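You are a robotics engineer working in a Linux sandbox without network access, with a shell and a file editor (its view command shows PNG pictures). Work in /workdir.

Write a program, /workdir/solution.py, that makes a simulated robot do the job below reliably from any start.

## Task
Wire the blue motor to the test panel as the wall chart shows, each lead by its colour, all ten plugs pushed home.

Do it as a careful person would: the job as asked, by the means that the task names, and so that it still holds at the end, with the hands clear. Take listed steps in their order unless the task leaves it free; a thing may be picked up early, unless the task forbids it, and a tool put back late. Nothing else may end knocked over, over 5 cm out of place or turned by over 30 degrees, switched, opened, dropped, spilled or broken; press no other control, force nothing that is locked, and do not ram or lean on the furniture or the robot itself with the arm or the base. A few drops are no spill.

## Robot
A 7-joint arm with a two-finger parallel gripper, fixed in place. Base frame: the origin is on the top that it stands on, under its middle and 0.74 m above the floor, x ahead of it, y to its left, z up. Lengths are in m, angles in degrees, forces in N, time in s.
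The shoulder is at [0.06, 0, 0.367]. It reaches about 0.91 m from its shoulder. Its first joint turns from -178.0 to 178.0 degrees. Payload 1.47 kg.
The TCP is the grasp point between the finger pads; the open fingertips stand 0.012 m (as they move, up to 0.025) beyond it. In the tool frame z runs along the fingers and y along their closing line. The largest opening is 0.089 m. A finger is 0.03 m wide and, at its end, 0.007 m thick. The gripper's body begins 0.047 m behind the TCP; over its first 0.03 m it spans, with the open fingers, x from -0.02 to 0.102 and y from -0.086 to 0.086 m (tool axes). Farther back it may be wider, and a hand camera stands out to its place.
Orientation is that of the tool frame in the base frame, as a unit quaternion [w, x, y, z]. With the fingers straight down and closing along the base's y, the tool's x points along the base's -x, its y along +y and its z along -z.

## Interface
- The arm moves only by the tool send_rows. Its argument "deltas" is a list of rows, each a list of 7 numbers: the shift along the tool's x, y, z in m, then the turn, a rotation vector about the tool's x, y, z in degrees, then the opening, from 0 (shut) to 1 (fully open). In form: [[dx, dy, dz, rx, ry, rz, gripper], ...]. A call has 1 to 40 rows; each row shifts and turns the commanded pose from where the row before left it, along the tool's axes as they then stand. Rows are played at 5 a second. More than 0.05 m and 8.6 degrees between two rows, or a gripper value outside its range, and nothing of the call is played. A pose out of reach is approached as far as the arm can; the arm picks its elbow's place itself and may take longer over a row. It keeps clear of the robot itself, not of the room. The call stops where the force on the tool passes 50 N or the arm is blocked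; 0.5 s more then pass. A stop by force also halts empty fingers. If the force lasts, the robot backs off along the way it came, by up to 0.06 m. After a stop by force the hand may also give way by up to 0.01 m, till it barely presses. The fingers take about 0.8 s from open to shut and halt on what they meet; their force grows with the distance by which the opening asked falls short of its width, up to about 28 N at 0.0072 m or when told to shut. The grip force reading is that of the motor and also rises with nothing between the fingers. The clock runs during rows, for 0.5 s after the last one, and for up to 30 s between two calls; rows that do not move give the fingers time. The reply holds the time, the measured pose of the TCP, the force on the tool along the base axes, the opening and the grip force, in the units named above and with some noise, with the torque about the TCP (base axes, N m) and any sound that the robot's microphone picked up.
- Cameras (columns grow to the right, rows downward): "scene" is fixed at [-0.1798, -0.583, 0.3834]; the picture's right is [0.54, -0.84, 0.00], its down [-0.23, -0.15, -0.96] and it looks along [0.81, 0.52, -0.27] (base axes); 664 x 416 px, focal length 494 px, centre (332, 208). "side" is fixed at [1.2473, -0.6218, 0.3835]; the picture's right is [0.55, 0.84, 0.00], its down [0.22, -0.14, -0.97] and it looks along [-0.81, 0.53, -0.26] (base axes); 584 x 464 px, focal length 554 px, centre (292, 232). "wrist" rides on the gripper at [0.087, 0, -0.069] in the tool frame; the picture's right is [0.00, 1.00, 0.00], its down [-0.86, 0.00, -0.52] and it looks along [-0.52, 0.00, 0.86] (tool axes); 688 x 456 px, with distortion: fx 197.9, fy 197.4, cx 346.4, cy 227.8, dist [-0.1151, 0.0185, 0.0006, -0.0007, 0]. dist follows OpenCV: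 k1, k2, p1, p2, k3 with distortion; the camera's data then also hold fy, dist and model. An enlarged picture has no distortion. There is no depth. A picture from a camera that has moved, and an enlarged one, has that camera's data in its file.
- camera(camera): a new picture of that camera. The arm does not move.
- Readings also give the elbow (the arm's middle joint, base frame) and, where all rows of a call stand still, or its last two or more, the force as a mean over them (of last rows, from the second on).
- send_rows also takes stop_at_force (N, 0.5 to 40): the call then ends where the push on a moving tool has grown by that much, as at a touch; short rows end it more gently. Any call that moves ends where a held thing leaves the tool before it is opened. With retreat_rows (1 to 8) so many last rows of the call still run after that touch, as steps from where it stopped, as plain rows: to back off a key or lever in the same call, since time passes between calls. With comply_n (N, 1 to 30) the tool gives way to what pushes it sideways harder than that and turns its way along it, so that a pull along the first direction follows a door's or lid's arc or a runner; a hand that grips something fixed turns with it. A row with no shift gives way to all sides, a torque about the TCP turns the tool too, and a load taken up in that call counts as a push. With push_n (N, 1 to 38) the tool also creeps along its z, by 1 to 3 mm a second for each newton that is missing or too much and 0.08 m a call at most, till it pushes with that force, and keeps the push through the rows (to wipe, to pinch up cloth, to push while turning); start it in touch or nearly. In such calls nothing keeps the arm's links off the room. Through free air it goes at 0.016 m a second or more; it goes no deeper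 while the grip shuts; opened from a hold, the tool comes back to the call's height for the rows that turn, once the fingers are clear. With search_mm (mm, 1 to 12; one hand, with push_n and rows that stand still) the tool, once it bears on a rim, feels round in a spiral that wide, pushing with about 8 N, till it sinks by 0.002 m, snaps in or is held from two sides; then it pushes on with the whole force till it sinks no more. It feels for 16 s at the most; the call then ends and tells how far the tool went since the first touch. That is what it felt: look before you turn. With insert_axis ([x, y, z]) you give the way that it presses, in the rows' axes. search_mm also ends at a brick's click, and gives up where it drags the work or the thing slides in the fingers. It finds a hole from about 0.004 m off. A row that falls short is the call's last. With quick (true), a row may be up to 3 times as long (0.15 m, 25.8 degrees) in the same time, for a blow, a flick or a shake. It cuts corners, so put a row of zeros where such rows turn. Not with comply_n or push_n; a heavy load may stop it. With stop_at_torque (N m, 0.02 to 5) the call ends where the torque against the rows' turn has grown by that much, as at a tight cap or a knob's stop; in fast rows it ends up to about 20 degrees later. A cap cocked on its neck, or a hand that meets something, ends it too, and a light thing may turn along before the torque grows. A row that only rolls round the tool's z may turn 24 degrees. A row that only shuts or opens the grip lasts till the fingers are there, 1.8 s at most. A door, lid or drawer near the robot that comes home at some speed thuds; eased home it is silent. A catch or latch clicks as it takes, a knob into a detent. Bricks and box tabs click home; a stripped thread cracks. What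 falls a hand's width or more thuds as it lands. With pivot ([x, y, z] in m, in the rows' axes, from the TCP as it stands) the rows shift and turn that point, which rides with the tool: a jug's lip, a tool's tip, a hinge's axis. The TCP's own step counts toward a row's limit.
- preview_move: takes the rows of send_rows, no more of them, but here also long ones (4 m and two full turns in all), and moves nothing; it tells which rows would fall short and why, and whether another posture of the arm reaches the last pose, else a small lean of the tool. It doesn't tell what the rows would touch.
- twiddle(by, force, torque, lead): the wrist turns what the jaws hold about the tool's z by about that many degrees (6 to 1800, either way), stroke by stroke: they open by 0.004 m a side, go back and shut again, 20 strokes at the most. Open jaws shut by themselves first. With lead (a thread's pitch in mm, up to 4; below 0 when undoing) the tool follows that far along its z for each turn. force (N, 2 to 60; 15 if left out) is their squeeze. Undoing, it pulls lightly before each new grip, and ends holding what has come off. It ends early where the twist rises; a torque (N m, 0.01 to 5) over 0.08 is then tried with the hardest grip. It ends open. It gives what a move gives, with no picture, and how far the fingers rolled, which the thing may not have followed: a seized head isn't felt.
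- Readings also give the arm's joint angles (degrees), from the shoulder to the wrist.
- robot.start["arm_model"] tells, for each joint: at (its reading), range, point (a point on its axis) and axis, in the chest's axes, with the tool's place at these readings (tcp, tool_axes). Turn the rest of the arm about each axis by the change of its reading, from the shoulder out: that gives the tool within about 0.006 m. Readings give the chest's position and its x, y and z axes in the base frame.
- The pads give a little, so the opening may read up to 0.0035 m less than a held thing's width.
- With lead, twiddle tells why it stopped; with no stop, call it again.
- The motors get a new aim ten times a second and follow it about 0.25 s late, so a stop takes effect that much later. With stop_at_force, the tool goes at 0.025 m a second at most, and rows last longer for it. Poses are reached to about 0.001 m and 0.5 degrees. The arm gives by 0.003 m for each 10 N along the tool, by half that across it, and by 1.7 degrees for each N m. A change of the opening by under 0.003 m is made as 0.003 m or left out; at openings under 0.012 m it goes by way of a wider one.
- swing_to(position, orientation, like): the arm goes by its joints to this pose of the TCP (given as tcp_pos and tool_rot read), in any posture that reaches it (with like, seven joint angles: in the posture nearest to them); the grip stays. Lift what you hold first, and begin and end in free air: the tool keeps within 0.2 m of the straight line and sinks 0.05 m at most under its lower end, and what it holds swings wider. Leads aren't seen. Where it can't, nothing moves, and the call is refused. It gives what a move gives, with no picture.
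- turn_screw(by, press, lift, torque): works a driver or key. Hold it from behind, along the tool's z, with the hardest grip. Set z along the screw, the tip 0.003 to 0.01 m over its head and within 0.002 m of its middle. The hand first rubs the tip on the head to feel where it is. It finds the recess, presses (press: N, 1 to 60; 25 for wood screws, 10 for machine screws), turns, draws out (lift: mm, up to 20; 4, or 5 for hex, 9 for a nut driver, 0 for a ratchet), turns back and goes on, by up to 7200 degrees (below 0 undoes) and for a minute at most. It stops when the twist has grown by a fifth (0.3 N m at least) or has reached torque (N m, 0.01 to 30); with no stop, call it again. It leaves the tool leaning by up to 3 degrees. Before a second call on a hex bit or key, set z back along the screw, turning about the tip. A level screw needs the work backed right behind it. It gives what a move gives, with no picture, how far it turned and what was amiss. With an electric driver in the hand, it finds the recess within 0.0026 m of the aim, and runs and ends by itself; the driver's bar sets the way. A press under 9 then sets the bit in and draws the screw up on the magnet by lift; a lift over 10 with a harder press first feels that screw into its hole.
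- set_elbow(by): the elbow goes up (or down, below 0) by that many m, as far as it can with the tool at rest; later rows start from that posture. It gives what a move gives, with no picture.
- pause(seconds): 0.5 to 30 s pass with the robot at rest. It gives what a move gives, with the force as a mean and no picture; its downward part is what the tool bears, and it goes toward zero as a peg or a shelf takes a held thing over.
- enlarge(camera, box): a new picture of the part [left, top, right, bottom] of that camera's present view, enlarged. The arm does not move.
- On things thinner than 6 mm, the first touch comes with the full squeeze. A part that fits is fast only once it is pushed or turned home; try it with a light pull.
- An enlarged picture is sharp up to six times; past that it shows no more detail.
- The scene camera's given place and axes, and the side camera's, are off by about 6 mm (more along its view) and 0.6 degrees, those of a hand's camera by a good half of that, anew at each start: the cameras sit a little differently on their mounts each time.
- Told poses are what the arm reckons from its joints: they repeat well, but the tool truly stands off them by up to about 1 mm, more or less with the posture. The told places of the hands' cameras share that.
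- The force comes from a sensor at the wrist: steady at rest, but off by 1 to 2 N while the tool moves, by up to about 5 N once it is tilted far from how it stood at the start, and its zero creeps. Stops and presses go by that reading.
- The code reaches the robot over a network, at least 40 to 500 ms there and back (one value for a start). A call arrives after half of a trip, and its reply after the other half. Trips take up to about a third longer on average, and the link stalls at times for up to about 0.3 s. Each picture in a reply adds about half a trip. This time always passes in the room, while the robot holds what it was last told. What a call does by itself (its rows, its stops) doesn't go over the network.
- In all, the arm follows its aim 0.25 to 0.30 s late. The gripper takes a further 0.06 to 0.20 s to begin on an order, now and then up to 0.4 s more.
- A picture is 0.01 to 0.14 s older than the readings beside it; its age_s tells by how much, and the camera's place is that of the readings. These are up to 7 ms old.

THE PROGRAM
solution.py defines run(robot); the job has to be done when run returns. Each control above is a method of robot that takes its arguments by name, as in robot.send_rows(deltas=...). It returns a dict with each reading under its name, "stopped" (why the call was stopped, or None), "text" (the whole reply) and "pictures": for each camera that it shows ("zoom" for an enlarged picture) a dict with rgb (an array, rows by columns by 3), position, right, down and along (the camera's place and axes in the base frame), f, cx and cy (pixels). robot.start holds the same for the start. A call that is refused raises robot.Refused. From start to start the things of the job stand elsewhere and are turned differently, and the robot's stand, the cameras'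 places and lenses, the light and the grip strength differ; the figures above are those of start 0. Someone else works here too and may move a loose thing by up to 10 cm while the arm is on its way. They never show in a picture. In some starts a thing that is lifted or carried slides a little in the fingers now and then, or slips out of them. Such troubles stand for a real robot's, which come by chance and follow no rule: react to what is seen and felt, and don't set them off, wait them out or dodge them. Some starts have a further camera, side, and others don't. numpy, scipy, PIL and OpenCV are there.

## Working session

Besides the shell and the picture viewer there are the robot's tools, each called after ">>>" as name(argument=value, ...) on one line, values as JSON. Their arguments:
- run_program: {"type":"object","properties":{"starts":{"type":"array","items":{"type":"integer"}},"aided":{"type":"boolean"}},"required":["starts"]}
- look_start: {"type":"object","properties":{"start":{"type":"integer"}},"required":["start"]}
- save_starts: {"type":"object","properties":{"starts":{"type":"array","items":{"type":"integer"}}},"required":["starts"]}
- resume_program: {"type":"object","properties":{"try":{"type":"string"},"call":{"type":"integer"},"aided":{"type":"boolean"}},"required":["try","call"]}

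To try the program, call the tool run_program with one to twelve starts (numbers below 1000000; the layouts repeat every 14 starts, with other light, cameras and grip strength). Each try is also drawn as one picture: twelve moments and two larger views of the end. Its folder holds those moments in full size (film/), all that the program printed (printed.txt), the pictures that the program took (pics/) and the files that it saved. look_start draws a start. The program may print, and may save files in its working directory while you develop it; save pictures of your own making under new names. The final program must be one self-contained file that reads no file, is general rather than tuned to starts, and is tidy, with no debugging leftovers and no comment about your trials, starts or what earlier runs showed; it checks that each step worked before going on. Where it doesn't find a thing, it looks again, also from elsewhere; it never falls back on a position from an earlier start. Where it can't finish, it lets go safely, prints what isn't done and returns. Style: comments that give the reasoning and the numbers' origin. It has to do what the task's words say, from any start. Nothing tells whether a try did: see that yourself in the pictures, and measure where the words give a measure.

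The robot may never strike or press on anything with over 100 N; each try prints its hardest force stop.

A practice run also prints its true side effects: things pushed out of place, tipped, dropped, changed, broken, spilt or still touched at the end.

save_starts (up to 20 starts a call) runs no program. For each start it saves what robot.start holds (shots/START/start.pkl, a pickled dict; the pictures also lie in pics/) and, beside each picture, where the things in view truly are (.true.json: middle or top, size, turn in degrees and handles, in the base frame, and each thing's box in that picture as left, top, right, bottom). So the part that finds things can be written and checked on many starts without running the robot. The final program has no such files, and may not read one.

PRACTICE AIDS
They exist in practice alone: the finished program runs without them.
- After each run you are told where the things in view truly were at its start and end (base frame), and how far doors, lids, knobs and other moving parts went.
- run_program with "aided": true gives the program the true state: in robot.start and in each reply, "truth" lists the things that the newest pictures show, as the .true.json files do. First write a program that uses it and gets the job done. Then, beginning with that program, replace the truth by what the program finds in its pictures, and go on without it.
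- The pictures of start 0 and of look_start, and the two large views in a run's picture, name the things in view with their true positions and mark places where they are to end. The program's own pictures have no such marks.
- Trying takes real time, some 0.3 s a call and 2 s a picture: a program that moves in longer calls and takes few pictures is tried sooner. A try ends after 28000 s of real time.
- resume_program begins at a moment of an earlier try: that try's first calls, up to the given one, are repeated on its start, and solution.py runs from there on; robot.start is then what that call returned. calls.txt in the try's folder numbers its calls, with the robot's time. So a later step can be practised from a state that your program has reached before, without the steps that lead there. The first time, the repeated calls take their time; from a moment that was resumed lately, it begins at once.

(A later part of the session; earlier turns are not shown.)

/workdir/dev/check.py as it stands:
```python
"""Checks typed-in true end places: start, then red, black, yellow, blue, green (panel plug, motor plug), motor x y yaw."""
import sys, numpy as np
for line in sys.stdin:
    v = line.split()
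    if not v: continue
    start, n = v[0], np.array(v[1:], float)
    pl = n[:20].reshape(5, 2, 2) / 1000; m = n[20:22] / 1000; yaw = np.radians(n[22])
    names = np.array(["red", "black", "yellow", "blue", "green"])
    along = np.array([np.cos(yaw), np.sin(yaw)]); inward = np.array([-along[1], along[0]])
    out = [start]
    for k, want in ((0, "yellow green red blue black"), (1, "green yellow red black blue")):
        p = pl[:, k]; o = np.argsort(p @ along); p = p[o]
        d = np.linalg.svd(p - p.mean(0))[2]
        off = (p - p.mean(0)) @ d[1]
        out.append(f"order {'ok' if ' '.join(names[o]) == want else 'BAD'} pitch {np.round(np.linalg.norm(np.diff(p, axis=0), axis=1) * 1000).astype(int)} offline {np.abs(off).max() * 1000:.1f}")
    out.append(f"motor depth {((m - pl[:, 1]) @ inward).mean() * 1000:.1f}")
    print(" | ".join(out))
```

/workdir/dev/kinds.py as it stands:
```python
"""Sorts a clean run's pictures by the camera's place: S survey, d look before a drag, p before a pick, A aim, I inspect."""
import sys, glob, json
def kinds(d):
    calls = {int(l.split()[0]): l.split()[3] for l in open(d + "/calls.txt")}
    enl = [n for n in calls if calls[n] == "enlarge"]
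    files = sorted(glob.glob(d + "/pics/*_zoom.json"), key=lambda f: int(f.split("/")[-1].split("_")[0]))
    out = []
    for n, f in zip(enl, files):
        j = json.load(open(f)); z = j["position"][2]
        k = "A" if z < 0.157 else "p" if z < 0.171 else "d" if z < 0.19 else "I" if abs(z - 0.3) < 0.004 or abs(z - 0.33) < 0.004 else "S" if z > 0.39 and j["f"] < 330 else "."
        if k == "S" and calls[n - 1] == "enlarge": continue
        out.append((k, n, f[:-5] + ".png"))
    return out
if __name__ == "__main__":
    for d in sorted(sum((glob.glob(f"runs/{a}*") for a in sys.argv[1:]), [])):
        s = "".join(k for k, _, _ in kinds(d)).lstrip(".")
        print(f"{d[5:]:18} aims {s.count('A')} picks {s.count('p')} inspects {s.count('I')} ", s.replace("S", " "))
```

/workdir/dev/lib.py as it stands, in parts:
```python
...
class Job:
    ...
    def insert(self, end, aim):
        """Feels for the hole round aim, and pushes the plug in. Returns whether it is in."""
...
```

>>> run_program(starts=[6112,6113,90007,90012,250003,250010,610001,610006,730008,730013,951234,987653])

```text
start 6112: the program ran to its end; ended at 723 s after 434 calls; force stops 0; side effects: none; picture: runs/043_start6112/film.png
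truly, at the start (base frame, m): red test lead middle [0.549, -0.232, 0.004]; red plug middle [0.324, -0.29, 0.006], turned 109.0 degrees; red plug middle [0.78, -0.221, 0.006], turned -94.0 degrees; black test lead middle [0.464, -0.227, 0.003]; black plug middle [0.232, -0.244, 0.006], turned 170.0 degrees; black plug middle [0.692, -0.186, 0.007], turned 19.0 degrees; yellow test lead middle [0.596, -0.165, 0.003]; yellow plug middle [0.364, -0.188, 0.006], turned -122.0 degrees; yellow plug middle [0.828, -0.142, 0.006], turned -152.0 degrees; blue test lead middle [0.421, -0.16, 0.003]; blue plug middle [0.188, -0.166, 0.006], turned -166.0 degrees; blue plug middle [0.653, -0.141, 0.006], turned -113.0 degrees; green test lead middle [0.564, -0.095, 0.003]; green plug middle [0.331, -0.103, 0.006], turned -145.0 degrees; green plug middle [0.797, -0.087, 0.006], turned -108.0 degrees; grey test panel middle [0.35, 0.042, 0.07], turned 5.0 degrees
truly, at the end (base frame, m): red test lead middle [0.498, -0.165, 0.033]; red plug middle [0.358, -0.045, 0.062], turned 5.0 degrees; red plug middle [0.622, -0.082, 0.062], turned 3.0 degrees; black test lead middle [0.527, -0.164, 0.031]; black plug middle [0.426, -0.039, 0.062], turned 28.0 degrees; black plug middle [0.656, -0.08, 0.062], turned -133.0 degrees; yellow test lead middle [0.448, -0.158, 0.032]; yellow plug middle [0.29, -0.051, 0.062], turned 6.0 degrees; yellow plug middle [0.588, -0.083, 0.062], turned -47.0 degrees; blue test lead middle [0.528, -0.141, 0.032]; blue plug middle [0.392, -0.042, 0.062], turned 4.0 degrees; blue plug middle [0.69, -0.078, 0.062], turned -177.0 degrees; green test lead middle [0.464, -0.158, 0.033]; green plug middle [0.324, -0.048, 0.062], turned 19.0 degrees; green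 plug middle [0.554, -0.085, 0.062], turned 3.0 degrees; rewound blue motor middle [0.616, 0.017, 0.07], turned 3.0 degrees
All ten plugs are home.

start 6113: the program ran to its end; ended at 820 s after 480 calls; force stops 0; side effects: none; picture: runs/043_start6113/film.png
truly, at the start (base frame, m): red test lead middle [0.301, -0.521, 0.003]; red plug middle [0.138, -0.355, 0.006], turned 176.0 degrees; red plug middle [0.465, -0.687, 0.006], turned -165.0 degrees; black test lead middle [0.239, -0.387, 0.003]; black plug middle [0.072, -0.224, 0.006], turned 172.0 degrees; black plug middle [0.39, -0.563, 0.006], turned 152.0 degrees; yellow test lead middle [0.351, -0.472, 0.003]; yellow plug middle [0.192, -0.302, 0.006], turned -170.0 degrees; yellow plug middle [0.509, -0.643, 0.006], turned 153.0 degrees; blue test lead middle [0.353, -0.353, 0.003]; blue plug middle [0.22, -0.162, 0.006], turned 73.0 degrees; blue plug middle [0.487, -0.544, 0.006], turned -170.0 degrees; green test lead middle [0.479, -0.388, 0.003]; green plug middle [0.308, -0.231, 0.006], turned 145.0 degrees; green plug middle [0.663, -0.531, 0.006], turned -165.0 degrees
truly, at the end (base frame, m): red test lead middle [0.307, -0.373, 0.036]; red plug middle [0.308, -0.209, 0.062], turned -29.0 degrees; red plug middle [0.478, -0.403, 0.062], turned -12.0 degrees; black test lead middle [0.337, -0.412, 0.031]; black plug middle [0.356, -0.257, 0.062], turned -35.0 degrees; black plug middle [0.495, -0.432, 0.062], turned -100.0 degrees; yellow test lead middle [0.287, -0.336, 0.038]; yellow plug middle [0.26, -0.161, 0.062], turned -45.0 degrees; yellow plug middle [0.46, -0.374, 0.062], turned -114.0 degrees; blue test lead middle [0.344, -0.41, 0.033];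 blue plug middle [0.332, -0.233, 0.062], turned -45.0 degrees; blue plug middle [0.512, -0.462, 0.062], turned -78.0 degrees; green test lead middle [0.286, -0.334, 0.025]; green plug middle [0.284, -0.185, 0.062], turned -38.0 degrees; green plug middle [0.443, -0.345, 0.062], turned -60.0 degrees; rewound blue motor middle [0.562, -0.352, 0.07], turned -59.0 degrees
All ten plugs are home.

start 90007: the program ran to its end; ended at 749 s after 404 calls; force stops 0; side effects: none; picture: runs/043_start90007/film.png
truly, at the start (base frame, m): red test lead middle [0.42, 0.154, 0.003]; red plug middle [0.647, 0.19, 0.006], turned -101.0 degrees; red plug middle [0.193, 0.115, 0.006], turned 98.0 degrees; black test lead middle [0.562, 0.147, 0.004]; black plug middle [0.793, 0.153, 0.006], turned 76.0 degrees; black plug middle [0.33, 0.157, 0.007], turned -166.0 degrees; yellow test lead middle [0.515, 0.111, 0.003]; yellow plug middle [0.746, 0.119, 0.006], turned 61.0 degrees; yellow plug middle [0.3, 0.045, 0.006], turned 104.0 degrees; blue test lead middle [0.652, 0.064, 0.003]; blue plug middle [0.885, 0.053, 0.006], turned -4.0 degrees; blue plug middle [0.42, 0.075, 0.006], turned 57.0 degrees; green test lead middle [0.425, 0.009, 0.003]; green plug middle [0.655, 0.047, 0.006], turned 42.0 degrees; green plug middle [0.195, -0.03, 0.006], turned 79.0 degrees; rewound blue motor middle [0.44, -0.118, 0.07], turned 178.0 degrees
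truly, at the end (base frame, m): red test lead middle [0.552, 0.082, 0.034]; red plug middle [0.706, -0.02, 0.062], turned 155.0 degrees; red plug middle [0.443, -0.019, 0.062], turned 176.0 degrees; black test lead middle [0.523, 0.08, 0.033]; black plug middle [0.641, -0.042, 0.062], turned -154.0 degrees; black plug middle [0.409, -0.018, 0.062], turned 178.0 degrees; yellow test lead middle [0.604, 0.087, 0.033]; yellow plug middle [0.77, 0.002, 0.062], turned -161.0 degrees; yellow plug middle [0.477, -0.02, 0.062], turned 162.0 degrees; blue test lead middle [0.523, 0.072, 0.03]; blue plug middle [0.674, -0.031, 0.062], turned -161.0 degrees; blue plug middle [0.375, -0.017, 0.062], turned 158.0 degrees; green test lead middle [0.582, 0.077, 0.031]; green plug middle [0.738, -0.009, 0.062], turned -141.0 degrees; green plug middle [0.51, -0.022, 0.062], turned 8.0 degrees; rewound blue motor middle [0.44, -0.118, 0.07], turned 178.0 degrees
All ten plugs are home.

start 90012: the program ran to its end; ended at 901 s after 474 calls; force stops 0; side effects: none; picture: runs/043_start90012/film.png
truly, at the start (base frame, m): red test lead middle [0.593, -0.264, 0.003]; red plug middle [0.36, -0.257, 0.006], turned -140.0 degrees; red plug middle [0.826, -0.27, 0.006], turned -121.0 degrees; black test lead middle [0.46, -0.217, 0.003]; black plug middle [0.227, -0.221, 0.006], turned -115.0 degrees; black plug middle [0.693, -0.212, 0.006], turned -127.0 degrees; yellow test lead middle [0.549, -0.168, 0.003]; yellow plug middle [0.317, -0.187, 0.006], turned -113.0 degrees; yellow plug middle [0.782, -0.15, 0.006], turned -147.0 degrees; blue test lead middle [0.459, -0.054, 0.003]; blue plug middle [0.226, -0.058, 0.006], turned 179.0 degrees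; blue plug middle [0.692, -0.049, 0.006], turned -119.0 degrees; green test lead middle [0.644, -0.142, 0.003]; green plug middle [0.412, -0.154, 0.006], turned -144.0 degrees; green plug middle [0.877, -0.129, 0.006], turned -107.0 degrees; grey test panel middle [0.389, 0.03, 0.07], turned 3.0 degrees
truly, at the end (base frame, m): red test lead middle [0.522, -0.132, 0.035]; red plug middle [0.394, -0.057, 0.062], turned 38.0 degrees; red plug middle [0.633, 0.008, 0.062], turned -110.0 degrees; black test lead middle [0.565, -0.132, 0.03]; black plug middle [0.461, -0.053, 0.062], turned 66.0 degrees; black plug middle [0.668, 0.007, 0.062], turned -1.0 degrees; yellow test lead middle [0.478, -0.123, 0.032]; yellow plug middle [0.326, -0.061, 0.062], turned 4.0 degrees; yellow plug middle [0.6, 0.008, 0.062], turned -21.0 degrees; blue test lead middle [0.561, -0.115, 0.033]; blue plug middle [0.428, -0.055, 0.062], turned -172.0 degrees; blue plug middle [0.702, 0.007, 0.062], turned 179.0 degrees; green test lead middle [0.478, -0.136, 0.031]; green plug middle [0.36, -0.059, 0.062], turned 150.0 degrees; green plug middle [0.566, 0.009, 0.062], turned -40.0 degrees; rewound blue motor middle [0.634, 0.107, 0.07], turned -1.0 degrees
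All ten plugs are home.

start 250003: the program ran to its end; ended at 1204 s after 588 calls; force stops 0; side effects: none; picture: runs/043_start250003/film.png
truly, at the start (base frame, m): red test lead middle [0.5, 0.349, 0.003]; red plug middle [0.329, 0.191, 0.006], turned 165.0 degrees; red plug middle [0.672, 0.506, 0.006], turned -90.0 degrees; black test lead middle [0.394, 0.281, 0.003]; black plug middle [0.236, 0.11, 0.006], turned -70.0 degrees; black plug middle [0.553, 0.452, 0.006], turned -80.0 degrees; yellow test lead middle [0.475, 0.43, 0.003]; yellow plug middle [0.316, 0.259, 0.006], turned -71.0 degrees; yellow plug middle [0.634, 0.601, 0.006], turned -104.0 degrees; blue test lead middle [0.316, 0.331, 0.003]; blue plug middle [0.161, 0.158, 0.006], turned -134.0 degrees; blue plug middle [0.471, 0.505, 0.006], turned -72.0 degrees; green test lead middle [0.343, 0.421, 0.003]; green plug middle [0.181, 0.253, 0.006], turned -101.0 degrees; green plug middle [0.505, 0.589, 0.006], turned -64.0 degrees
truly, at the end (base frame, m): red test lead middle [0.348, 0.329, 0.041]; red plug middle [0.183, 0.309, 0.062], turned 145.0 degrees; red plug middle [0.366, 0.502, 0.062], turned -172.0 degrees; black test lead middle [0.387, 0.362, 0.035]; black plug middle [0.232, 0.356, 0.062], turned 171.0 degrees; black plug middle [0.39, 0.526, 0.062], turned 27.0 degrees; yellow test lead middle [0.309, 0.305, 0.044]; yellow plug middle [0.134, 0.262, 0.062], turned 44.0 degrees; yellow plug middle [0.342, 0.478, 0.062], turned 27.0 degrees; blue test lead middle [0.381, 0.373, 0.039]; blue plug middle [0.208, 0.332, 0.062], turned 44.0 degrees; blue plug middle [0.415, 0.55, 0.062], turned 33.0 degrees; green test lead middle [0.322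, 0.303, 0.033]; green plug middle [0.158, 0.285, 0.062], turned 44.0 degrees; green plug middle [0.317, 0.455, 0.062], turned 38.0 degrees; rewound blue motor middle [0.296, 0.572, 0.07], turned 44.0 degrees
All ten plugs are home.

start 250010: the program ran to its end; ended at 726 s after 383 calls; force stops 0; side effects: none; picture: runs/043_start250010/film.png
truly, at the start (base frame, m): red test lead middle [0.499, 0.269, 0.003]; red plug middle [0.342, 0.096, 0.006], turned -91.0 degrees; red plug middle [0.655, 0.442, 0.006], turned -72.0 degrees; black test lead middle [0.414, 0.298, 0.004]; black plug middle [0.243, 0.14, 0.006], turned -85.0 degrees; black plug middle [0.567, 0.472, 0.007], turned 59.0 degrees; yellow test lead middle [0.512, 0.391, 0.003]; yellow plug middle [0.329, 0.246, 0.006], turned -79.0 degrees; yellow plug middle [0.694, 0.536, 0.006], turned -150.0 degrees; blue test lead middle [0.333, 0.383, 0.003]; blue plug middle [0.186, 0.202, 0.006], turned -131.0 degrees; blue plug middle [0.48, 0.564, 0.006], turned -70.0 degrees; green test lead middle [0.37, 0.508, 0.003]; green plug middle [0.217, 0.332, 0.006], turned -98.0 degrees; green plug middle [0.523, 0.684, 0.006], turned -61.0 degrees; grey test panel middle [0.13, 0.461, 0.07], turned 51.0 degrees
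truly, at the end (base frame, m): red test lead middle [0.372, 0.399, 0.037]; red plug middle [0.197, 0.406, 0.062], turned -36.0 degrees; red plug middle [0.398, 0.552, 0.062], turned -90.0 degrees; black test lead middle [0.407, 0.434, 0.036]; black plug middle [0.24, 0.459, 0.062], turned 173.0 degrees; black plug middle [0.422, 0.576, 0.062], turned -126.0 degrees; yellow test lead middle [0.336, 0.37, 0.036]; yellow plug middle [0.154, 0.353, 0.062], turned 164.0 degrees; yellow plug middle [0.373, 0.528, 0.062], turned 36.0 degrees; blue test lead middle [0.376, 0.442, 0.031]; blue plug middle [0.219, 0.432, 0.062], turned -125.0 degrees; blue plug middle [0.446, 0.6, 0.062], turned -135.0 degrees; green test lead middle [0.349, 0.386, 0.026]; green plug middle [0.176, 0.379, 0.062], turned 79.0 degrees; green plug middle [0.349, 0.504, 0.062], turned 45.0 degrees; rewound blue motor middle [0.327, 0.622, 0.07], turned 45.0 degrees
All ten plugs are home.

start 610001: the program ran to its end; ended at 866 s after 471 calls; force stops 0; side effects: none; picture: runs/043_start610001/film.png
truly, at the start (base frame, m): red test lead middle [0.286, -0.498, 0.003]; red plug middle [0.113, -0.343, 0.006], turned 180.0 degrees; red plug middle [0.46, -0.654, 0.006], turned -161.0 degrees; black test lead middle [0.22, -0.395, 0.003]; black plug middle [0.05, -0.236, 0.006], turned -160.0 degrees; black plug middle [0.39, -0.554, 0.006], turned -171.0 degrees; yellow test lead middle [0.363, -0.459, 0.003]; yellow plug middle [0.196, -0.297, 0.006], turned -162.0 degrees; yellow plug middle [0.531, -0.621, 0.006], turned 165.0 degrees; blue test lead middle [0.311, -0.325, 0.003]; blue plug middle [0.154, -0.152, 0.006], turned 130.0 degrees; blue plug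 middle [0.468, -0.497, 0.006], turned -168.0 degrees; green test lead middle [0.391, -0.377, 0.003]; green plug middle [0.246, -0.194, 0.006], turned 161.0 degrees; green plug middle [0.536, -0.559, 0.006], turned -162.0 degrees
truly, at the end (base frame, m): red test lead middle [0.315, -0.372, 0.034]; red plug middle [0.317, -0.207, 0.062], turned 173.0 degrees; red plug middle [0.477, -0.401, 0.062], turned 168.0 degrees; black test lead middle [0.332, -0.407, 0.03]; black plug middle [0.36, -0.26, 0.062], turned -46.0 degrees; black plug middle [0.491, -0.432, 0.062], turned -88.0 degrees; yellow test lead middle [0.292, -0.327, 0.035]; yellow plug middle [0.274, -0.155, 0.062], turned -50.0 degrees; yellow plug middle [0.463, -0.37, 0.062], turned 128.0 degrees; blue test lead middle [0.341, -0.377, 0.029]; blue plug middle [0.339, -0.233, 0.062], turned -51.0 degrees; blue plug middle [0.506, -0.462, 0.062], turned 115.0 degrees; green test lead middle [0.3, -0.338, 0.028]; green plug middle [0.296, -0.181, 0.062], turned 23.0 degrees; green plug middle [0.448, -0.339, 0.062], turned -65.0 degrees; rewound blue motor middle [0.566, -0.358, 0.07], turned -65.0 degrees
All ten plugs are home.

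start 610006: the program ran to its end; ended at 827 s after 434 calls; force stops 0; side effects: none; picture: runs/043_start610006/film.png
truly, at the start (base frame, m): red test lead middle [0.499, 0.269, 0.003]; red plug middle [0.342, 0.096, 0.006], turned -91.0 degrees; red plug middle [0.655, 0.442, 0.006], turned -72.0 degrees; black test lead middle [0.414, 0.298, 0.004]; black plug middle [0.243, 0.14, 0.006], turned -85.0 degrees; black plug middle [0.567, 0.472, 0.007], turned 59.0 degrees; yellow test lead middle [0.512, 0.391, 0.003]; yellow plug middle [0.329, 0.246, 0.006], turned -79.0 degrees; yellow plug middle [0.694, 0.536, 0.006], turned -150.0 degrees; blue test lead middle [0.333, 0.383, 0.003]; blue plug middle [0.186, 0.202, 0.006], turned -131.0 degrees; blue plug middle [0.48, 0.564, 0.006], turned -70.0 degrees; green test lead middle [0.37, 0.508, 0.003]; green plug middle [0.217, 0.332, 0.006], turned -98.0 degrees; green plug middle [0.523, 0.684, 0.006], turned -61.0 degrees
truly, at the end (base frame, m): red test lead middle [0.371, 0.399, 0.038]; red plug middle [0.197, 0.406, 0.062], turned -86.0 degrees; red plug middle [0.397, 0.552, 0.062], turned 21.0 degrees; black test lead middle [0.407, 0.434, 0.036]; black plug middle [0.24, 0.459, 0.062], turned 151.0 degrees; black plug middle [0.422, 0.576, 0.062], turned -50.0 degrees; yellow test lead middle [0.336, 0.37, 0.037]; yellow plug middle [0.154, 0.353, 0.062], turned 121.0 degrees; yellow plug middle [0.373, 0.528, 0.062], turned -14.0 degrees; blue test lead middle [0.378, 0.441, 0.031]; blue plug middle [0.219, 0.432, 0.062], turned -127.0 degrees; blue plug middle [0.446, 0.6, 0.062], turned -135.0 degrees; green test lead middle [0.348, 0.386, 0.026]; green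 plug middle [0.176, 0.38, 0.062], turned 97.0 degrees; green plug middle [0.349, 0.505, 0.062], turned 45.0 degrees; rewound blue motor middle [0.327, 0.622, 0.07], turned 45.0 degrees
All ten plugs are home.

start 730008: the program ran to its end; ended at 698 s after 416 calls; force stops 0; side effects: none; picture: runs/043_start730008/film.png
truly, at the start (base frame, m): red test lead middle [0.593, -0.263, 0.003]; red plug middle [0.36, -0.257, 0.006], turned -140.0 degrees; red plug middle [0.826, -0.269, 0.006], turned -121.0 degrees; black test lead middle [0.46, -0.216, 0.003]; black plug middle [0.227, -0.221, 0.006], turned -115.0 degrees; black plug middle [0.693, -0.212, 0.006], turned -127.0 degrees; yellow test lead middle [0.549, -0.168, 0.003]; yellow plug middle [0.317, -0.187, 0.006], turned -113.0 degrees; yellow plug middle [0.782, -0.15, 0.006], turned -146.0 degrees; blue test lead middle [0.459, -0.054, 0.003]; blue plug middle [0.226, -0.058, 0.006], turned 179.0 degrees; blue plug middle [0.692, -0.049, 0.006], turned -119.0 degrees; green test lead middle [0.644, -0.142, 0.003]; green plug middle [0.412, -0.154, 0.006], turned -144.0 degrees; green plug middle [0.877, -0.129, 0.006], turned -107.0 degrees
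truly, at the end (base frame, m): red test lead middle [0.522, -0.132, 0.036]; red plug middle [0.394, -0.057, 0.062], turned 79.0 degrees; red plug middle [0.633, 0.008, 0.062], turned 7.0 degrees; black test lead middle [0.565, -0.132, 0.03]; black plug middle [0.461, -0.053, 0.062], turned 132.0 degrees; black plug middle [0.667, 0.008, 0.062], turned -1.0 degrees; yellow test lead middle [0.477, -0.126, 0.036]; yellow plug middle [0.326, -0.061, 0.062], turned 4.0 degrees; yellow plug middle [0.599, 0.009, 0.062], turned -7.0 degrees; blue test lead middle [0.573, -0.121, 0.029]; blue plug middle [0.428, -0.055, 0.062], turned 162.0 degrees; blue plug middle [0.701, 0.007, 0.062], turned -61.0 degrees; green test lead middle [0.477, -0.137, 0.033]; green plug middle [0.36, -0.059, 0.062], turned 95.0 degrees; green plug middle [0.566, 0.009, 0.062], turned -100.0 degrees; rewound blue motor middle [0.634, 0.107, 0.07], turned -1.0 degrees
All ten plugs are home.

start 730013: the program ran to its end; ended at 1145 s after 579 calls; force stops 0; side effects: none; picture: runs/043_start730013/film.png
truly, at the start (base frame, m): red test lead middle [0.624, -0.24, 0.003]; red plug middle [0.392, -0.247, 0.006], turned -137.0 degrees; red plug middle [0.857, -0.233, 0.006], turned -118.0 degrees; black test lead middle [0.437, -0.196, 0.003]; black plug middle [0.204, -0.189, 0.006], turned -118.0 degrees; black plug middle [0.67, -0.204, 0.006], turned -130.0 degrees; yellow test lead middle [0.658, -0.098, 0.003]; yellow plug middle [0.441, -0.039, 0.006], turned -101.0 degrees; yellow plug middle [0.871, -0.157, 0.006], turned -92.0 degrees; blue test lead middle [0.479, -0.152, 0.003]; blue plug middle [0.246, -0.153, 0.006], turned 170.0 degrees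; blue plug middle [0.712, -0.152, 0.006], turned -112.0 degrees; green test lead middle [0.562, -0.1, 0.004]; green plug middle [0.332, -0.066, 0.006], turned -172.0 degrees; green plug middle [0.793, -0.122, 0.006], turned -82.0 degrees
truly, at the end (base frame, m): red test lead middle [0.529, -0.124, 0.036]; red plug middle [0.409, 0.014, 0.062], turned 154.0 degrees; red plug middle [0.669, -0.058, 0.062], turned 114.0 degrees; black test lead middle [0.578, -0.129, 0.037]; black plug middle [0.477, 0.015, 0.062], turned 32.0 degrees; black plug middle [0.703, -0.058, 0.062], turned -142.0 degrees; yellow test lead middle [0.48, -0.111, 0.028]; yellow plug middle [0.341, 0.014, 0.062], turned 106.0 degrees; yellow plug middle [0.635, -0.058, 0.062], turned 0.0 degrees; blue test lead middle [0.575, -0.115, 0.041]; blue plug middle [0.443, 0.015, 0.062], turned 20.0 degrees; blue plug middle [0.737, -0.057, 0.062], turned 0.0 degrees; green test lead middle [0.515, -0.104, 0.036]; green plug middle [0.375, 0.014, 0.062], turned 1.0 degrees; green plug middle [0.601, -0.058, 0.062], turned 138.0 degrees; rewound blue motor middle [0.668, 0.041, 0.07], turned 0.0 degrees
All ten plugs are home.

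start 951234: the program ran to its end; ended at 780 s after 454 calls; force stops 0; side effects: none; picture: runs/043_start951234/film.png
truly, at the start (base frame, m): red test lead middle [0.501, 0.375, 0.003]; red plug middle [0.342, 0.205, 0.006], turned -92.0 degrees; red plug middle [0.66, 0.545, 0.006], turned -73.0 degrees; black test lead middle [0.283, 0.309, 0.004]; black plug middle [0.163, 0.116, 0.007], turned -45.0 degrees; black plug middle [0.384, 0.517, 0.006], turned 144.0 degrees; yellow test lead middle [0.46, 0.417, 0.003]; yellow plug middle [0.288, 0.26, 0.006], turned -77.0 degrees; yellow plug middle [0.632, 0.574, 0.006], turned -112.0 degrees; blue test lead middle [0.344, 0.366, 0.004]; blue plug middle [0.168, 0.215, 0.006], turned -77.0 degrees; blue plug middle [0.519, 0.519, 0.006], turned -53.0 degrees; green test lead middle [0.388, 0.464, 0.003]; green plug middle [0.218, 0.308, 0.006], turned -40.0 degrees; green plug middle [0.562, 0.618, 0.006], turned -48.0 degrees; grey test panel middle [0.147, 0.445, 0.07], turned 37.0 degrees
truly, at the end (base frame, m): red test lead middle [0.35, 0.389, 0.038]; red plug middle [0.199, 0.376, 0.062], turned 147.0 degrees; red plug middle [0.373, 0.571, 0.062], turned -162.0 degrees; black test lead middle [0.372, 0.407, 0.031]; black plug middle [0.253, 0.416, 0.062], turned -144.0 degrees; black plug middle [0.402, 0.588, 0.062], turned 30.0 degrees; yellow test lead middle [0.308, 0.367, 0.045]; yellow plug middle [0.145, 0.335, 0.062], turned 84.0 degrees; yellow plug middle [0.343, 0.554, 0.062], turned -120.0 degrees; blue test lead middle [0.386, 0.422, 0.034]; blue plug middle [0.226, 0.396, 0.062], turned 103.0 degrees; blue plug middle [0.431, 0.605, 0.062], turned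 30.0 degrees; green test lead middle [0.325, 0.38, 0.031]; green plug middle [0.172, 0.355, 0.062], turned 50.0 degrees; green plug middle [0.314, 0.537, 0.062], turned 30.0 degrees; rewound blue motor middle [0.322, 0.656, 0.07], turned 30.0 degrees
All ten plugs are home.

start 987653: the program ran to its end; ended at 800 s after 476 calls; force stops 0; side effects: none; picture: runs/043_start987653/film.png
truly, at the start (base frame, m): red test lead middle [0.301, -0.521, 0.003]; red plug middle [0.138, -0.355, 0.006], turned 176.0 degrees; red plug middle [0.465, -0.687, 0.006], turned -165.0 degrees; black test lead middle [0.239, -0.387, 0.003]; black plug middle [0.072, -0.224, 0.006], turned 172.0 degrees; black plug middle [0.39, -0.563, 0.006], turned 152.0 degrees; yellow test lead middle [0.351, -0.472, 0.003]; yellow plug middle [0.192, -0.302, 0.006], turned -170.0 degrees; yellow plug middle [0.509, -0.643, 0.006], turned 153.0 degrees; blue test lead middle [0.353, -0.353, 0.003]; blue plug middle [0.22, -0.162, 0.006], turned 73.0 degrees; blue plug middle [0.487, -0.544, 0.006], turned -170.0 degrees; green test lead middle [0.479, -0.388, 0.003]; green plug middle [0.308, -0.231, 0.006], turned 145.0 degrees; green plug middle [0.663, -0.531, 0.006], turned -165.0 degrees
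truly, at the end (base frame, m): red test lead middle [0.308, -0.372, 0.035]; red plug middle [0.308, -0.209, 0.062], turned -27.0 degrees; red plug middle [0.478, -0.403, 0.062], turned -28.0 degrees; black test lead middle [0.338, -0.413, 0.03]; black plug middle [0.356, -0.257, 0.062], turned 36.0 degrees; black plug middle [0.495, -0.432, 0.062], turned -117.0 degrees; yellow test lead middle [0.291, -0.336, 0.03]; yellow plug middle [0.26, -0.161, 0.062], turned -44.0 degrees; yellow plug middle [0.46, -0.374, 0.062], turned -84.0 degrees; blue test lead middle [0.343, -0.401, 0.031]; blue plug middle [0.332, -0.233, 0.062], turned -45.0 degrees; blue plug middle [0.513, -0.462, 0.062], turned -76.0 degrees; green test lead middle [0.28, -0.336, 0.028]; green plug middle [0.284, -0.185, 0.062], turned 129.0 degrees; green plug middle [0.443, -0.345, 0.062], turned -59.0 degrees; rewound blue motor middle [0.562, -0.352, 0.07], turned -59.0 degrees
All ten plugs are home.
```

```bash
cd /workdir && python3 dev/check.py <<'EOF'
6112 358 -45 622 -82 426 -39 656 -80 290 -51 588 -83 392 -42 690 -78 324 -48 554 -85 616 17 3
6113 308 -209 478 -403 356 -257 495 -432 260 -161 460 -374 332 -233 512 -462 284 -185 443 -345 562 -352 -59
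90007 706 -20 443 -19 641 -42 409 -18 770 2 477 -20 674 -31 375 -17 738 -9 510 -22 440 -118 178
90012 394 -57 633 8 461 -53 668 7 326 -61 600 8 428 -55 702 7 360 -59 566 9 634 107 -1
250003 183 309 366 502 232 356 390 526 134 262 342 478 208 332 415 550 158 285 317 455 296 572 44
250010 197 406 398 552 240 459 422 576 154 353 373 528 219 432 446 600 176 379 349 504 327 622 45
610001 317 -207 477 -401 360 -260 491 -432 274 -155 463 -370 339 -233 506 -462 296 -181 448 -339 566 -358 -65
610006 197 406 397 552 240 459 422 576 154 353 373 528 219 432 446 600 176 380 349 505 327 622 45
730008 394 -57 633 8 461 -53 667 8 326 -61 599 9 428 -55 701 7 360 -59 566 9 634 107 -1
730013 409 14 669 -58 477 15 703 -58 341 14 635 -58 443 15 737 -57 375 14 601 -58 668 41 0
951234 199 376 373 571 253 416 402 588 145 335 343 554 226 396 431 605 172 355 314 537 322 656 30
987653 308 -209 478 -403 356 -257 495 -432 260 -161 460 -374 332 -233 513 -462 284 -185 443 -345 562 -352 -59
EOF
python3 dev/kinds.py 043; cmp solution.py runs/043_start987653/solution.py && cmp solution.py dev/solution_v10.py && echo "final file is the tested one"; python3 -c "
s=[6100,6101,6102,6103,6104,6105,6106,6107,6108,6109,6110,6111,6112,6113,90007,90012,250003,250010,610001,610006,730008,730013,951234,987653]
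print(sorted(set(x%14 for x in s)), [(x,x%14) for x in s])"
grep -n "open(\|imread\|imwrite\|truth\|pickle\|np.load\|np.save" solution.py; grep -n "print(" solution.py
```

```text
6112 | order ok pitch [34 34 34 34] offline 0.0 | order ok pitch [34 34 34 34] offline 0.4 | motor depth 98.8
6113 | order ok pitch [34 34 34 34] offline 0.0 | order ok pitch [34 34 34 34] offline 0.4 | motor depth 98.7
90007 | order ok pitch [34 34 34 35] offline 0.1 | order ok pitch [33 34 34 34] offline 0.4 | motor depth 98.8
90012 | order ok pitch [34 34 34 33] offline 0.0 | order ok pitch [34 33 35 34] offline 0.3 | motor depth 99.2
250003 | order ok pitch [33 35 34 34] offline 0.5 | order ok pitch [34 34 34 35] offline 0.6 | motor depth 98.8
250010 | order ok pitch [34 34 34 34] offline 0.4 | order ok pitch [34 35 34 34] offline 0.3 | motor depth 99.4
610001 | order ok pitch [34 33 34 34] offline 0.5 | order ok pitch [34 34 34 34] offline 0.5 | motor depth 98.7
610006 | order ok pitch [35 33 34 34] offline 0.5 | order ok pitch [33 34 35 34] offline 0.2 | motor depth 99.1
730008 | order ok pitch [34 34 34 33] offline 0.0 | order ok pitch [33 34 34 34] offline 0.3 | motor depth 98.8
730013 | order ok pitch [34 34 34 34] offline 0.4 | order ok pitch [34 34 34 34] offline 0.4 | motor depth 98.8
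951234 | order ok pitch [34 34 34 34] offline 0.3 | order ok pitch [34 34 34 34] offline 0.2 | motor depth 98.9
987653 | order ok pitch [34 34 34 34] offline 0.0 | order ok pitch [34 34 34 35] offline 0.3 | motor depth 98.5
043_start250003    aims 10 picks 12 inspects 2   d pA d d pA pA p p d d d d d d d pA pA pA pA d pA pA pAII
043_start250010    aims 10 picks 10 inspects 2   pA  pA pA pA pA pA pA pA pA pAII
043_start610001    aims 10 picks 10 inspects 2   d  d d pA  d pA pA d pA pA pA pA pA pA pAII
043_start610006    aims 10 picks 10 inspects 2   pA  pA pA pA pA pA pA pA pA pAII
043_start6112      aims 10 picks 10 inspects 2   d d pA  pA pA pA pA pA pA d pA pA pAII
043_start6113      aims 10 picks 10 inspects 2   d  d d pA d d pA pA d  pA pA pA pA pA pA pAII
043_start730008    aims 11 picks 9 inspects 2    d pA pA pA d d pA pA pA pA pA pA AAII
043_start730013    aims 10 picks 12 inspects 2   d  pA d d d d d d pA pA d pA  p p pA d pA pA pA pA pAII
043_start90007     aims 11 picks 9 inspects 2   pA d d d pA pA pA pA pA AA pA pA pAII
043_start90012     aims 10 picks 10 inspects 2      pA pA d pA d d pA pA pA pA pA pA pAII
043_start951234    aims 10 picks 12 inspects 2   d pA pA p p d pA d pA pA pA pA pA pA pAII
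043_start987653    aims 10 picks 10 inspects 2   d  d pA d d pA pA d  pA pA pA pA pA pA pAII
final file is the tested one
[0, 1, 2, 3, 4, 5, 6, 7, 8, 9, 10, 11, 12, 13] [(6100, 10), (6101, 11), (6102, 12), (6103, 13), (6104, 0), (6105, 1), (6106, 2), (6107, 3), (6108, 4), (6109, 5), (6110, 6), (6111, 7), (6112, 8), (6113, 9), (90007, 1), (90012, 6), (250003, 5), (250010, 12), (610001, 7), (610006, 12), (730008, 6), (730013, 11), (951234, 4), (987653, 9)]
1209:    def is_open(self, end, row):
2064:            blocked = [end.index for end in ends if not end.inserted and not self.room.is_open(end, ends)]
2151:        print(f"Stopped: {trouble}.")
2156:        print("Not done: no lead is plugged in.")
2158:        print(f"Not done: {', '.join(missing)}.")
2160:        print("All ten plugs are home.")
```

View /workdir/runs/043_start250003/film.png

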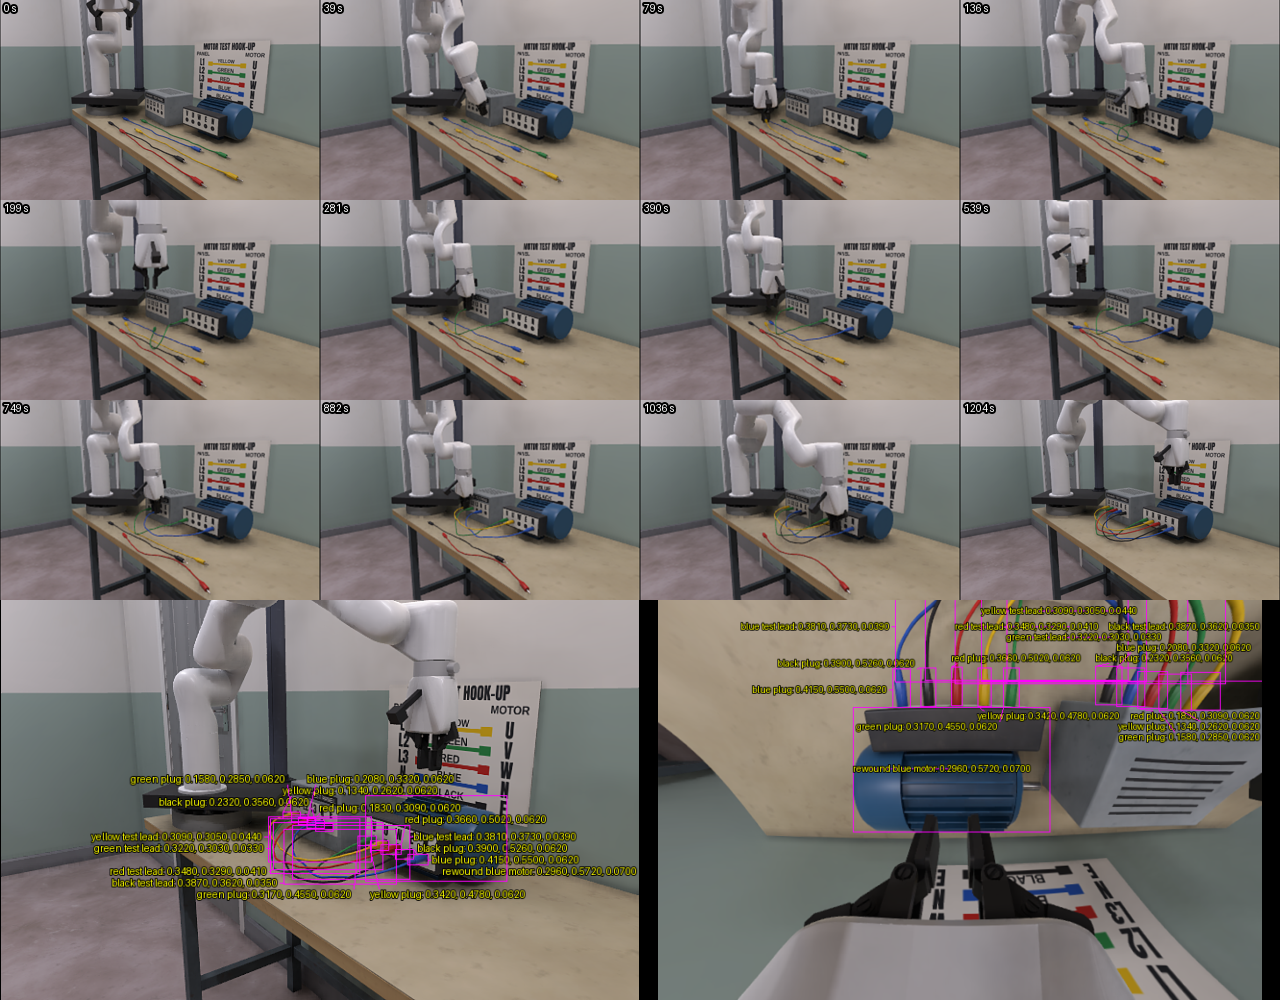

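```bash
cd /workdir && python3 - <<'EOF'
import sys, glob
sys.path.insert(0, "dev")
from kinds import kinds
for d in sorted(glob.glob("runs/042_*") + glob.glob("runs/043_*")):
    calls = [(int(l.split()[0]), float(l.split()[1]), l.split()[3]) for l in open(d + "/calls.txt")]
    t = {n: x for n, x, _ in calls}; name = {n: k for n, _, k in calls}
    ks = [k for k in kinds(d) if k[0] != "."]
    for a, b in zip(ks, ks[1:]):
        if a[0] == "p" and b[0] != "A":
            print(d[5:], "pick look at", a[1], "next", b[0], b[1], [f"{name[n][:2]}{t[n]-t[n-1]:.1f}" for n in range(a[1] + 1, b[1])])
        if a[0] == "A" and b[0] == "A":
            print(d[5:], "AA", a[1], b[1], [f"{name[n][:2]}{t[n]-t[n-1]:.1f}" for n in range(a[1] + 1, b[1])])
    # length of each insertion, in calls
    ins = [b[1] - a[1] for a, b in zip(ks, ks[1:]) if a[0] == "A" and b[0] != "A"]
    if max(ins) > 36: print(d[5:], "long insertions", ins)
EOF
```

```text
042_start6101 pick look at 184 next S 192 ['se1.4', 'se1.1', 'se2.7', 'se0.8', 'se0.9', 'se9.3', 'sw2.6']
042_start6101 pick look at 197 next S 205 ['se1.8', 'se1.2', 'se2.7', 'se0.9', 'se0.8', 'se9.3', 'sw2.7']
042_start6106 pick look at 171 next S 179 ['se1.9', 'se3.1', 'se0.8', 'se0.9', 'se0.9', 'se9.4', 'sw2.5']
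042_start6109 pick look at 188 next S 192 ['se1.1', 'se5.9', 'sw2.7']
042_start6109 pick look at 197 next S 201 ['se1.1', 'se5.9', 'sw2.7']
042_start6110 pick look at 122 next S 126 ['se1.8', 'se6.0', 'sw3.0']
042_start6110 pick look at 131 next S 135 ['se1.1', 'se6.0', 'sw3.1']
043_start250003 pick look at 184 next S 188 ['se1.7', 'se6.2', 'sw2.9']
043_start250003 pick look at 193 next S 197 ['se1.6', 'se6.1', 'sw2.9']
043_start610006 long insertions [39, 22, 17, 21, 17, 22, 17, 24, 21, 19]
043_start730008 AA 386 396 ['se1.6', 'se2.6', 'se0.9', 'se0.8', 'se1.3', 'se4.1', 'se9.6', 'se1.8', 'se2.0']
043_start730013 pick look at 328 next S 332 ['se1.3', 'se6.2', 'sw2.7']
043_start730013 pick look at 337 next S 341 ['se1.3', 'se6.2', 'sw2.7']
043_start90007 AA 275 285 ['se1.7', 'se2.8', 'se1.0', 'se1.0', 'se1.5', 'se4.3', 'se9.0', 'se2.0', 'se2.1']
043_start90012 long insertions [14, 19, 17, 20, 42, 14, 16, 23, 27, 21]
043_start951234 pick look at 110 next S 114 ['se1.1', 'se6.0', 'sw2.3']
043_start951234 pick look at 119 next S 123 ['se1.2', 'se6.0', 'sw2.2']
```

```bash
cd /workdir && python3 - <<'EOF'
import sys
sys.path.insert(0, "dev")
from kinds import kinds
for d in ("runs/043_start610006", "runs/043_start90012"):
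    calls = [(int(l.split()[0]), float(l.split()[1]), l.split()[3]) for l in open(d + "/calls.txt")]
    t = {n: x for n, x, _ in calls}; name = {n: k for n, _, k in calls}
    ks = [k for k in kinds(d) if k[0] != "."]
    for a, b in zip(ks, ks[1:]):
        if a[0] == "A" and b[1] - a[1] > 36:
            print(d[5:], a[1], " ".join(f"{name[n][:2]}{t[n]-t[n-1]:.1f}" for n in range(a[1] + 1, b[1])))
EOF
ls; python3 -m py_compile solution.py && rm -rf __pycache__ && cmp solution.py runs/043_start987653/solution.py && echo ok; sed -n 1,42p solution.py
```

```text
043_start610006 34 se1.5 se1.2 se1.2 se1.2 se2.2 se1.2 se1.1 se1.2 se1.2 se1.1 se2.4 se1.3 se1.4 se1.4 se1.3 se1.1 se1.2 se1.1 se1.2 se2.1 se1.2 se1.2 se1.1 se1.2 se1.2 se2.4 se1.3 se1.4 se1.3 se1.4 se1.4 se1.3 se1.4 se1.4 se1.1 se2.0 se7.2 sw2.0
043_start90012 250 se1.3 se1.1 se1.1 se1.0 se2.6 se1.0 se1.2 se1.1 se1.0 se1.1 se2.4 se1.1 se1.2 se1.1 se1.0 se1.1 se2.5 se1.1 se1.0 se2.3 se1.0 se1.3 se1.0 se1.1 se1.1 se2.2 se1.3 se1.3 se1.2 se1.3 se1.2 se1.3 se1.2 se1.3 se1.3 se1.2 se1.3 se1.1 se2.2 se7.0 sw2.4
dev
pics
runs
shots
solution.py
src
start0
v
ok
"""Wire the blue motor to the test panel as the wall chart shows.

Plan: find the bench in the first pictures; find both rows of sockets with the hand camera, which
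also calibrates that camera; read the chart; then, plug by plug, map the leads from above, take a
plug, carry it to its socket and push it in until it snaps. A plug that lies badly is first pulled
to a better place by its cable. Lengths are in m, angles in radians, forces in N.
"""
import contextlib
import functools
import itertools
from dataclasses import dataclass, field, replace

import cv2
import numpy as np
from scipy import ndimage
from scipy.optimize import least_squares, linear_sum_assignment, minimize
from scipy.sparse.csgraph import connected_components, dijkstra
from scipy.spatial import ConvexHull, cKDTree
from scipy.spatial.transform import Rotation
from scipy.special import expit

UP = np.array([0.0, 0.0, 1.0])
DEG = np.pi / 180
COLOURS = ("red", "green", "blue", "yellow", "black")

# Sizes of the parts, measured in enlarged pictures. A plug is a pin, an eight-sided body and a
# tapered boot; its place is its middle, 0.030 m behind the pin's tip.
PLUG_RADIUS = 0.0065
PLUG_TIP, PLUG_FRONT, PLUG_REAR, PLUG_END = 0.030, 0.012, -0.018, -0.030
PIN_LENGTH = PLUG_TIP - PLUG_FRONT
CABLE_RADIUS = 0.0022
SOCKET_HEIGHT = 0.062
SOCKET_PITCH = 0.0344
RING_RADIUS = 0.0085         # the dark ring printed round each socket
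DEVICE_TOP = 0.14

# The robot's own base plate, which overhangs the bench (ranges of x, y and z), and its round foot.
BASE_PLATE = ((-0.15, 0.140), (-0.130, 0.217), (0.070, 0.102))
FOOT_RADIUS = 0.128
ARM_BASE = ((-0.01, 0.13), (-0.07, 0.07), (0.10, 0.44))
SHOULDER = np.array([0.06, 0.0, 0.367])
```

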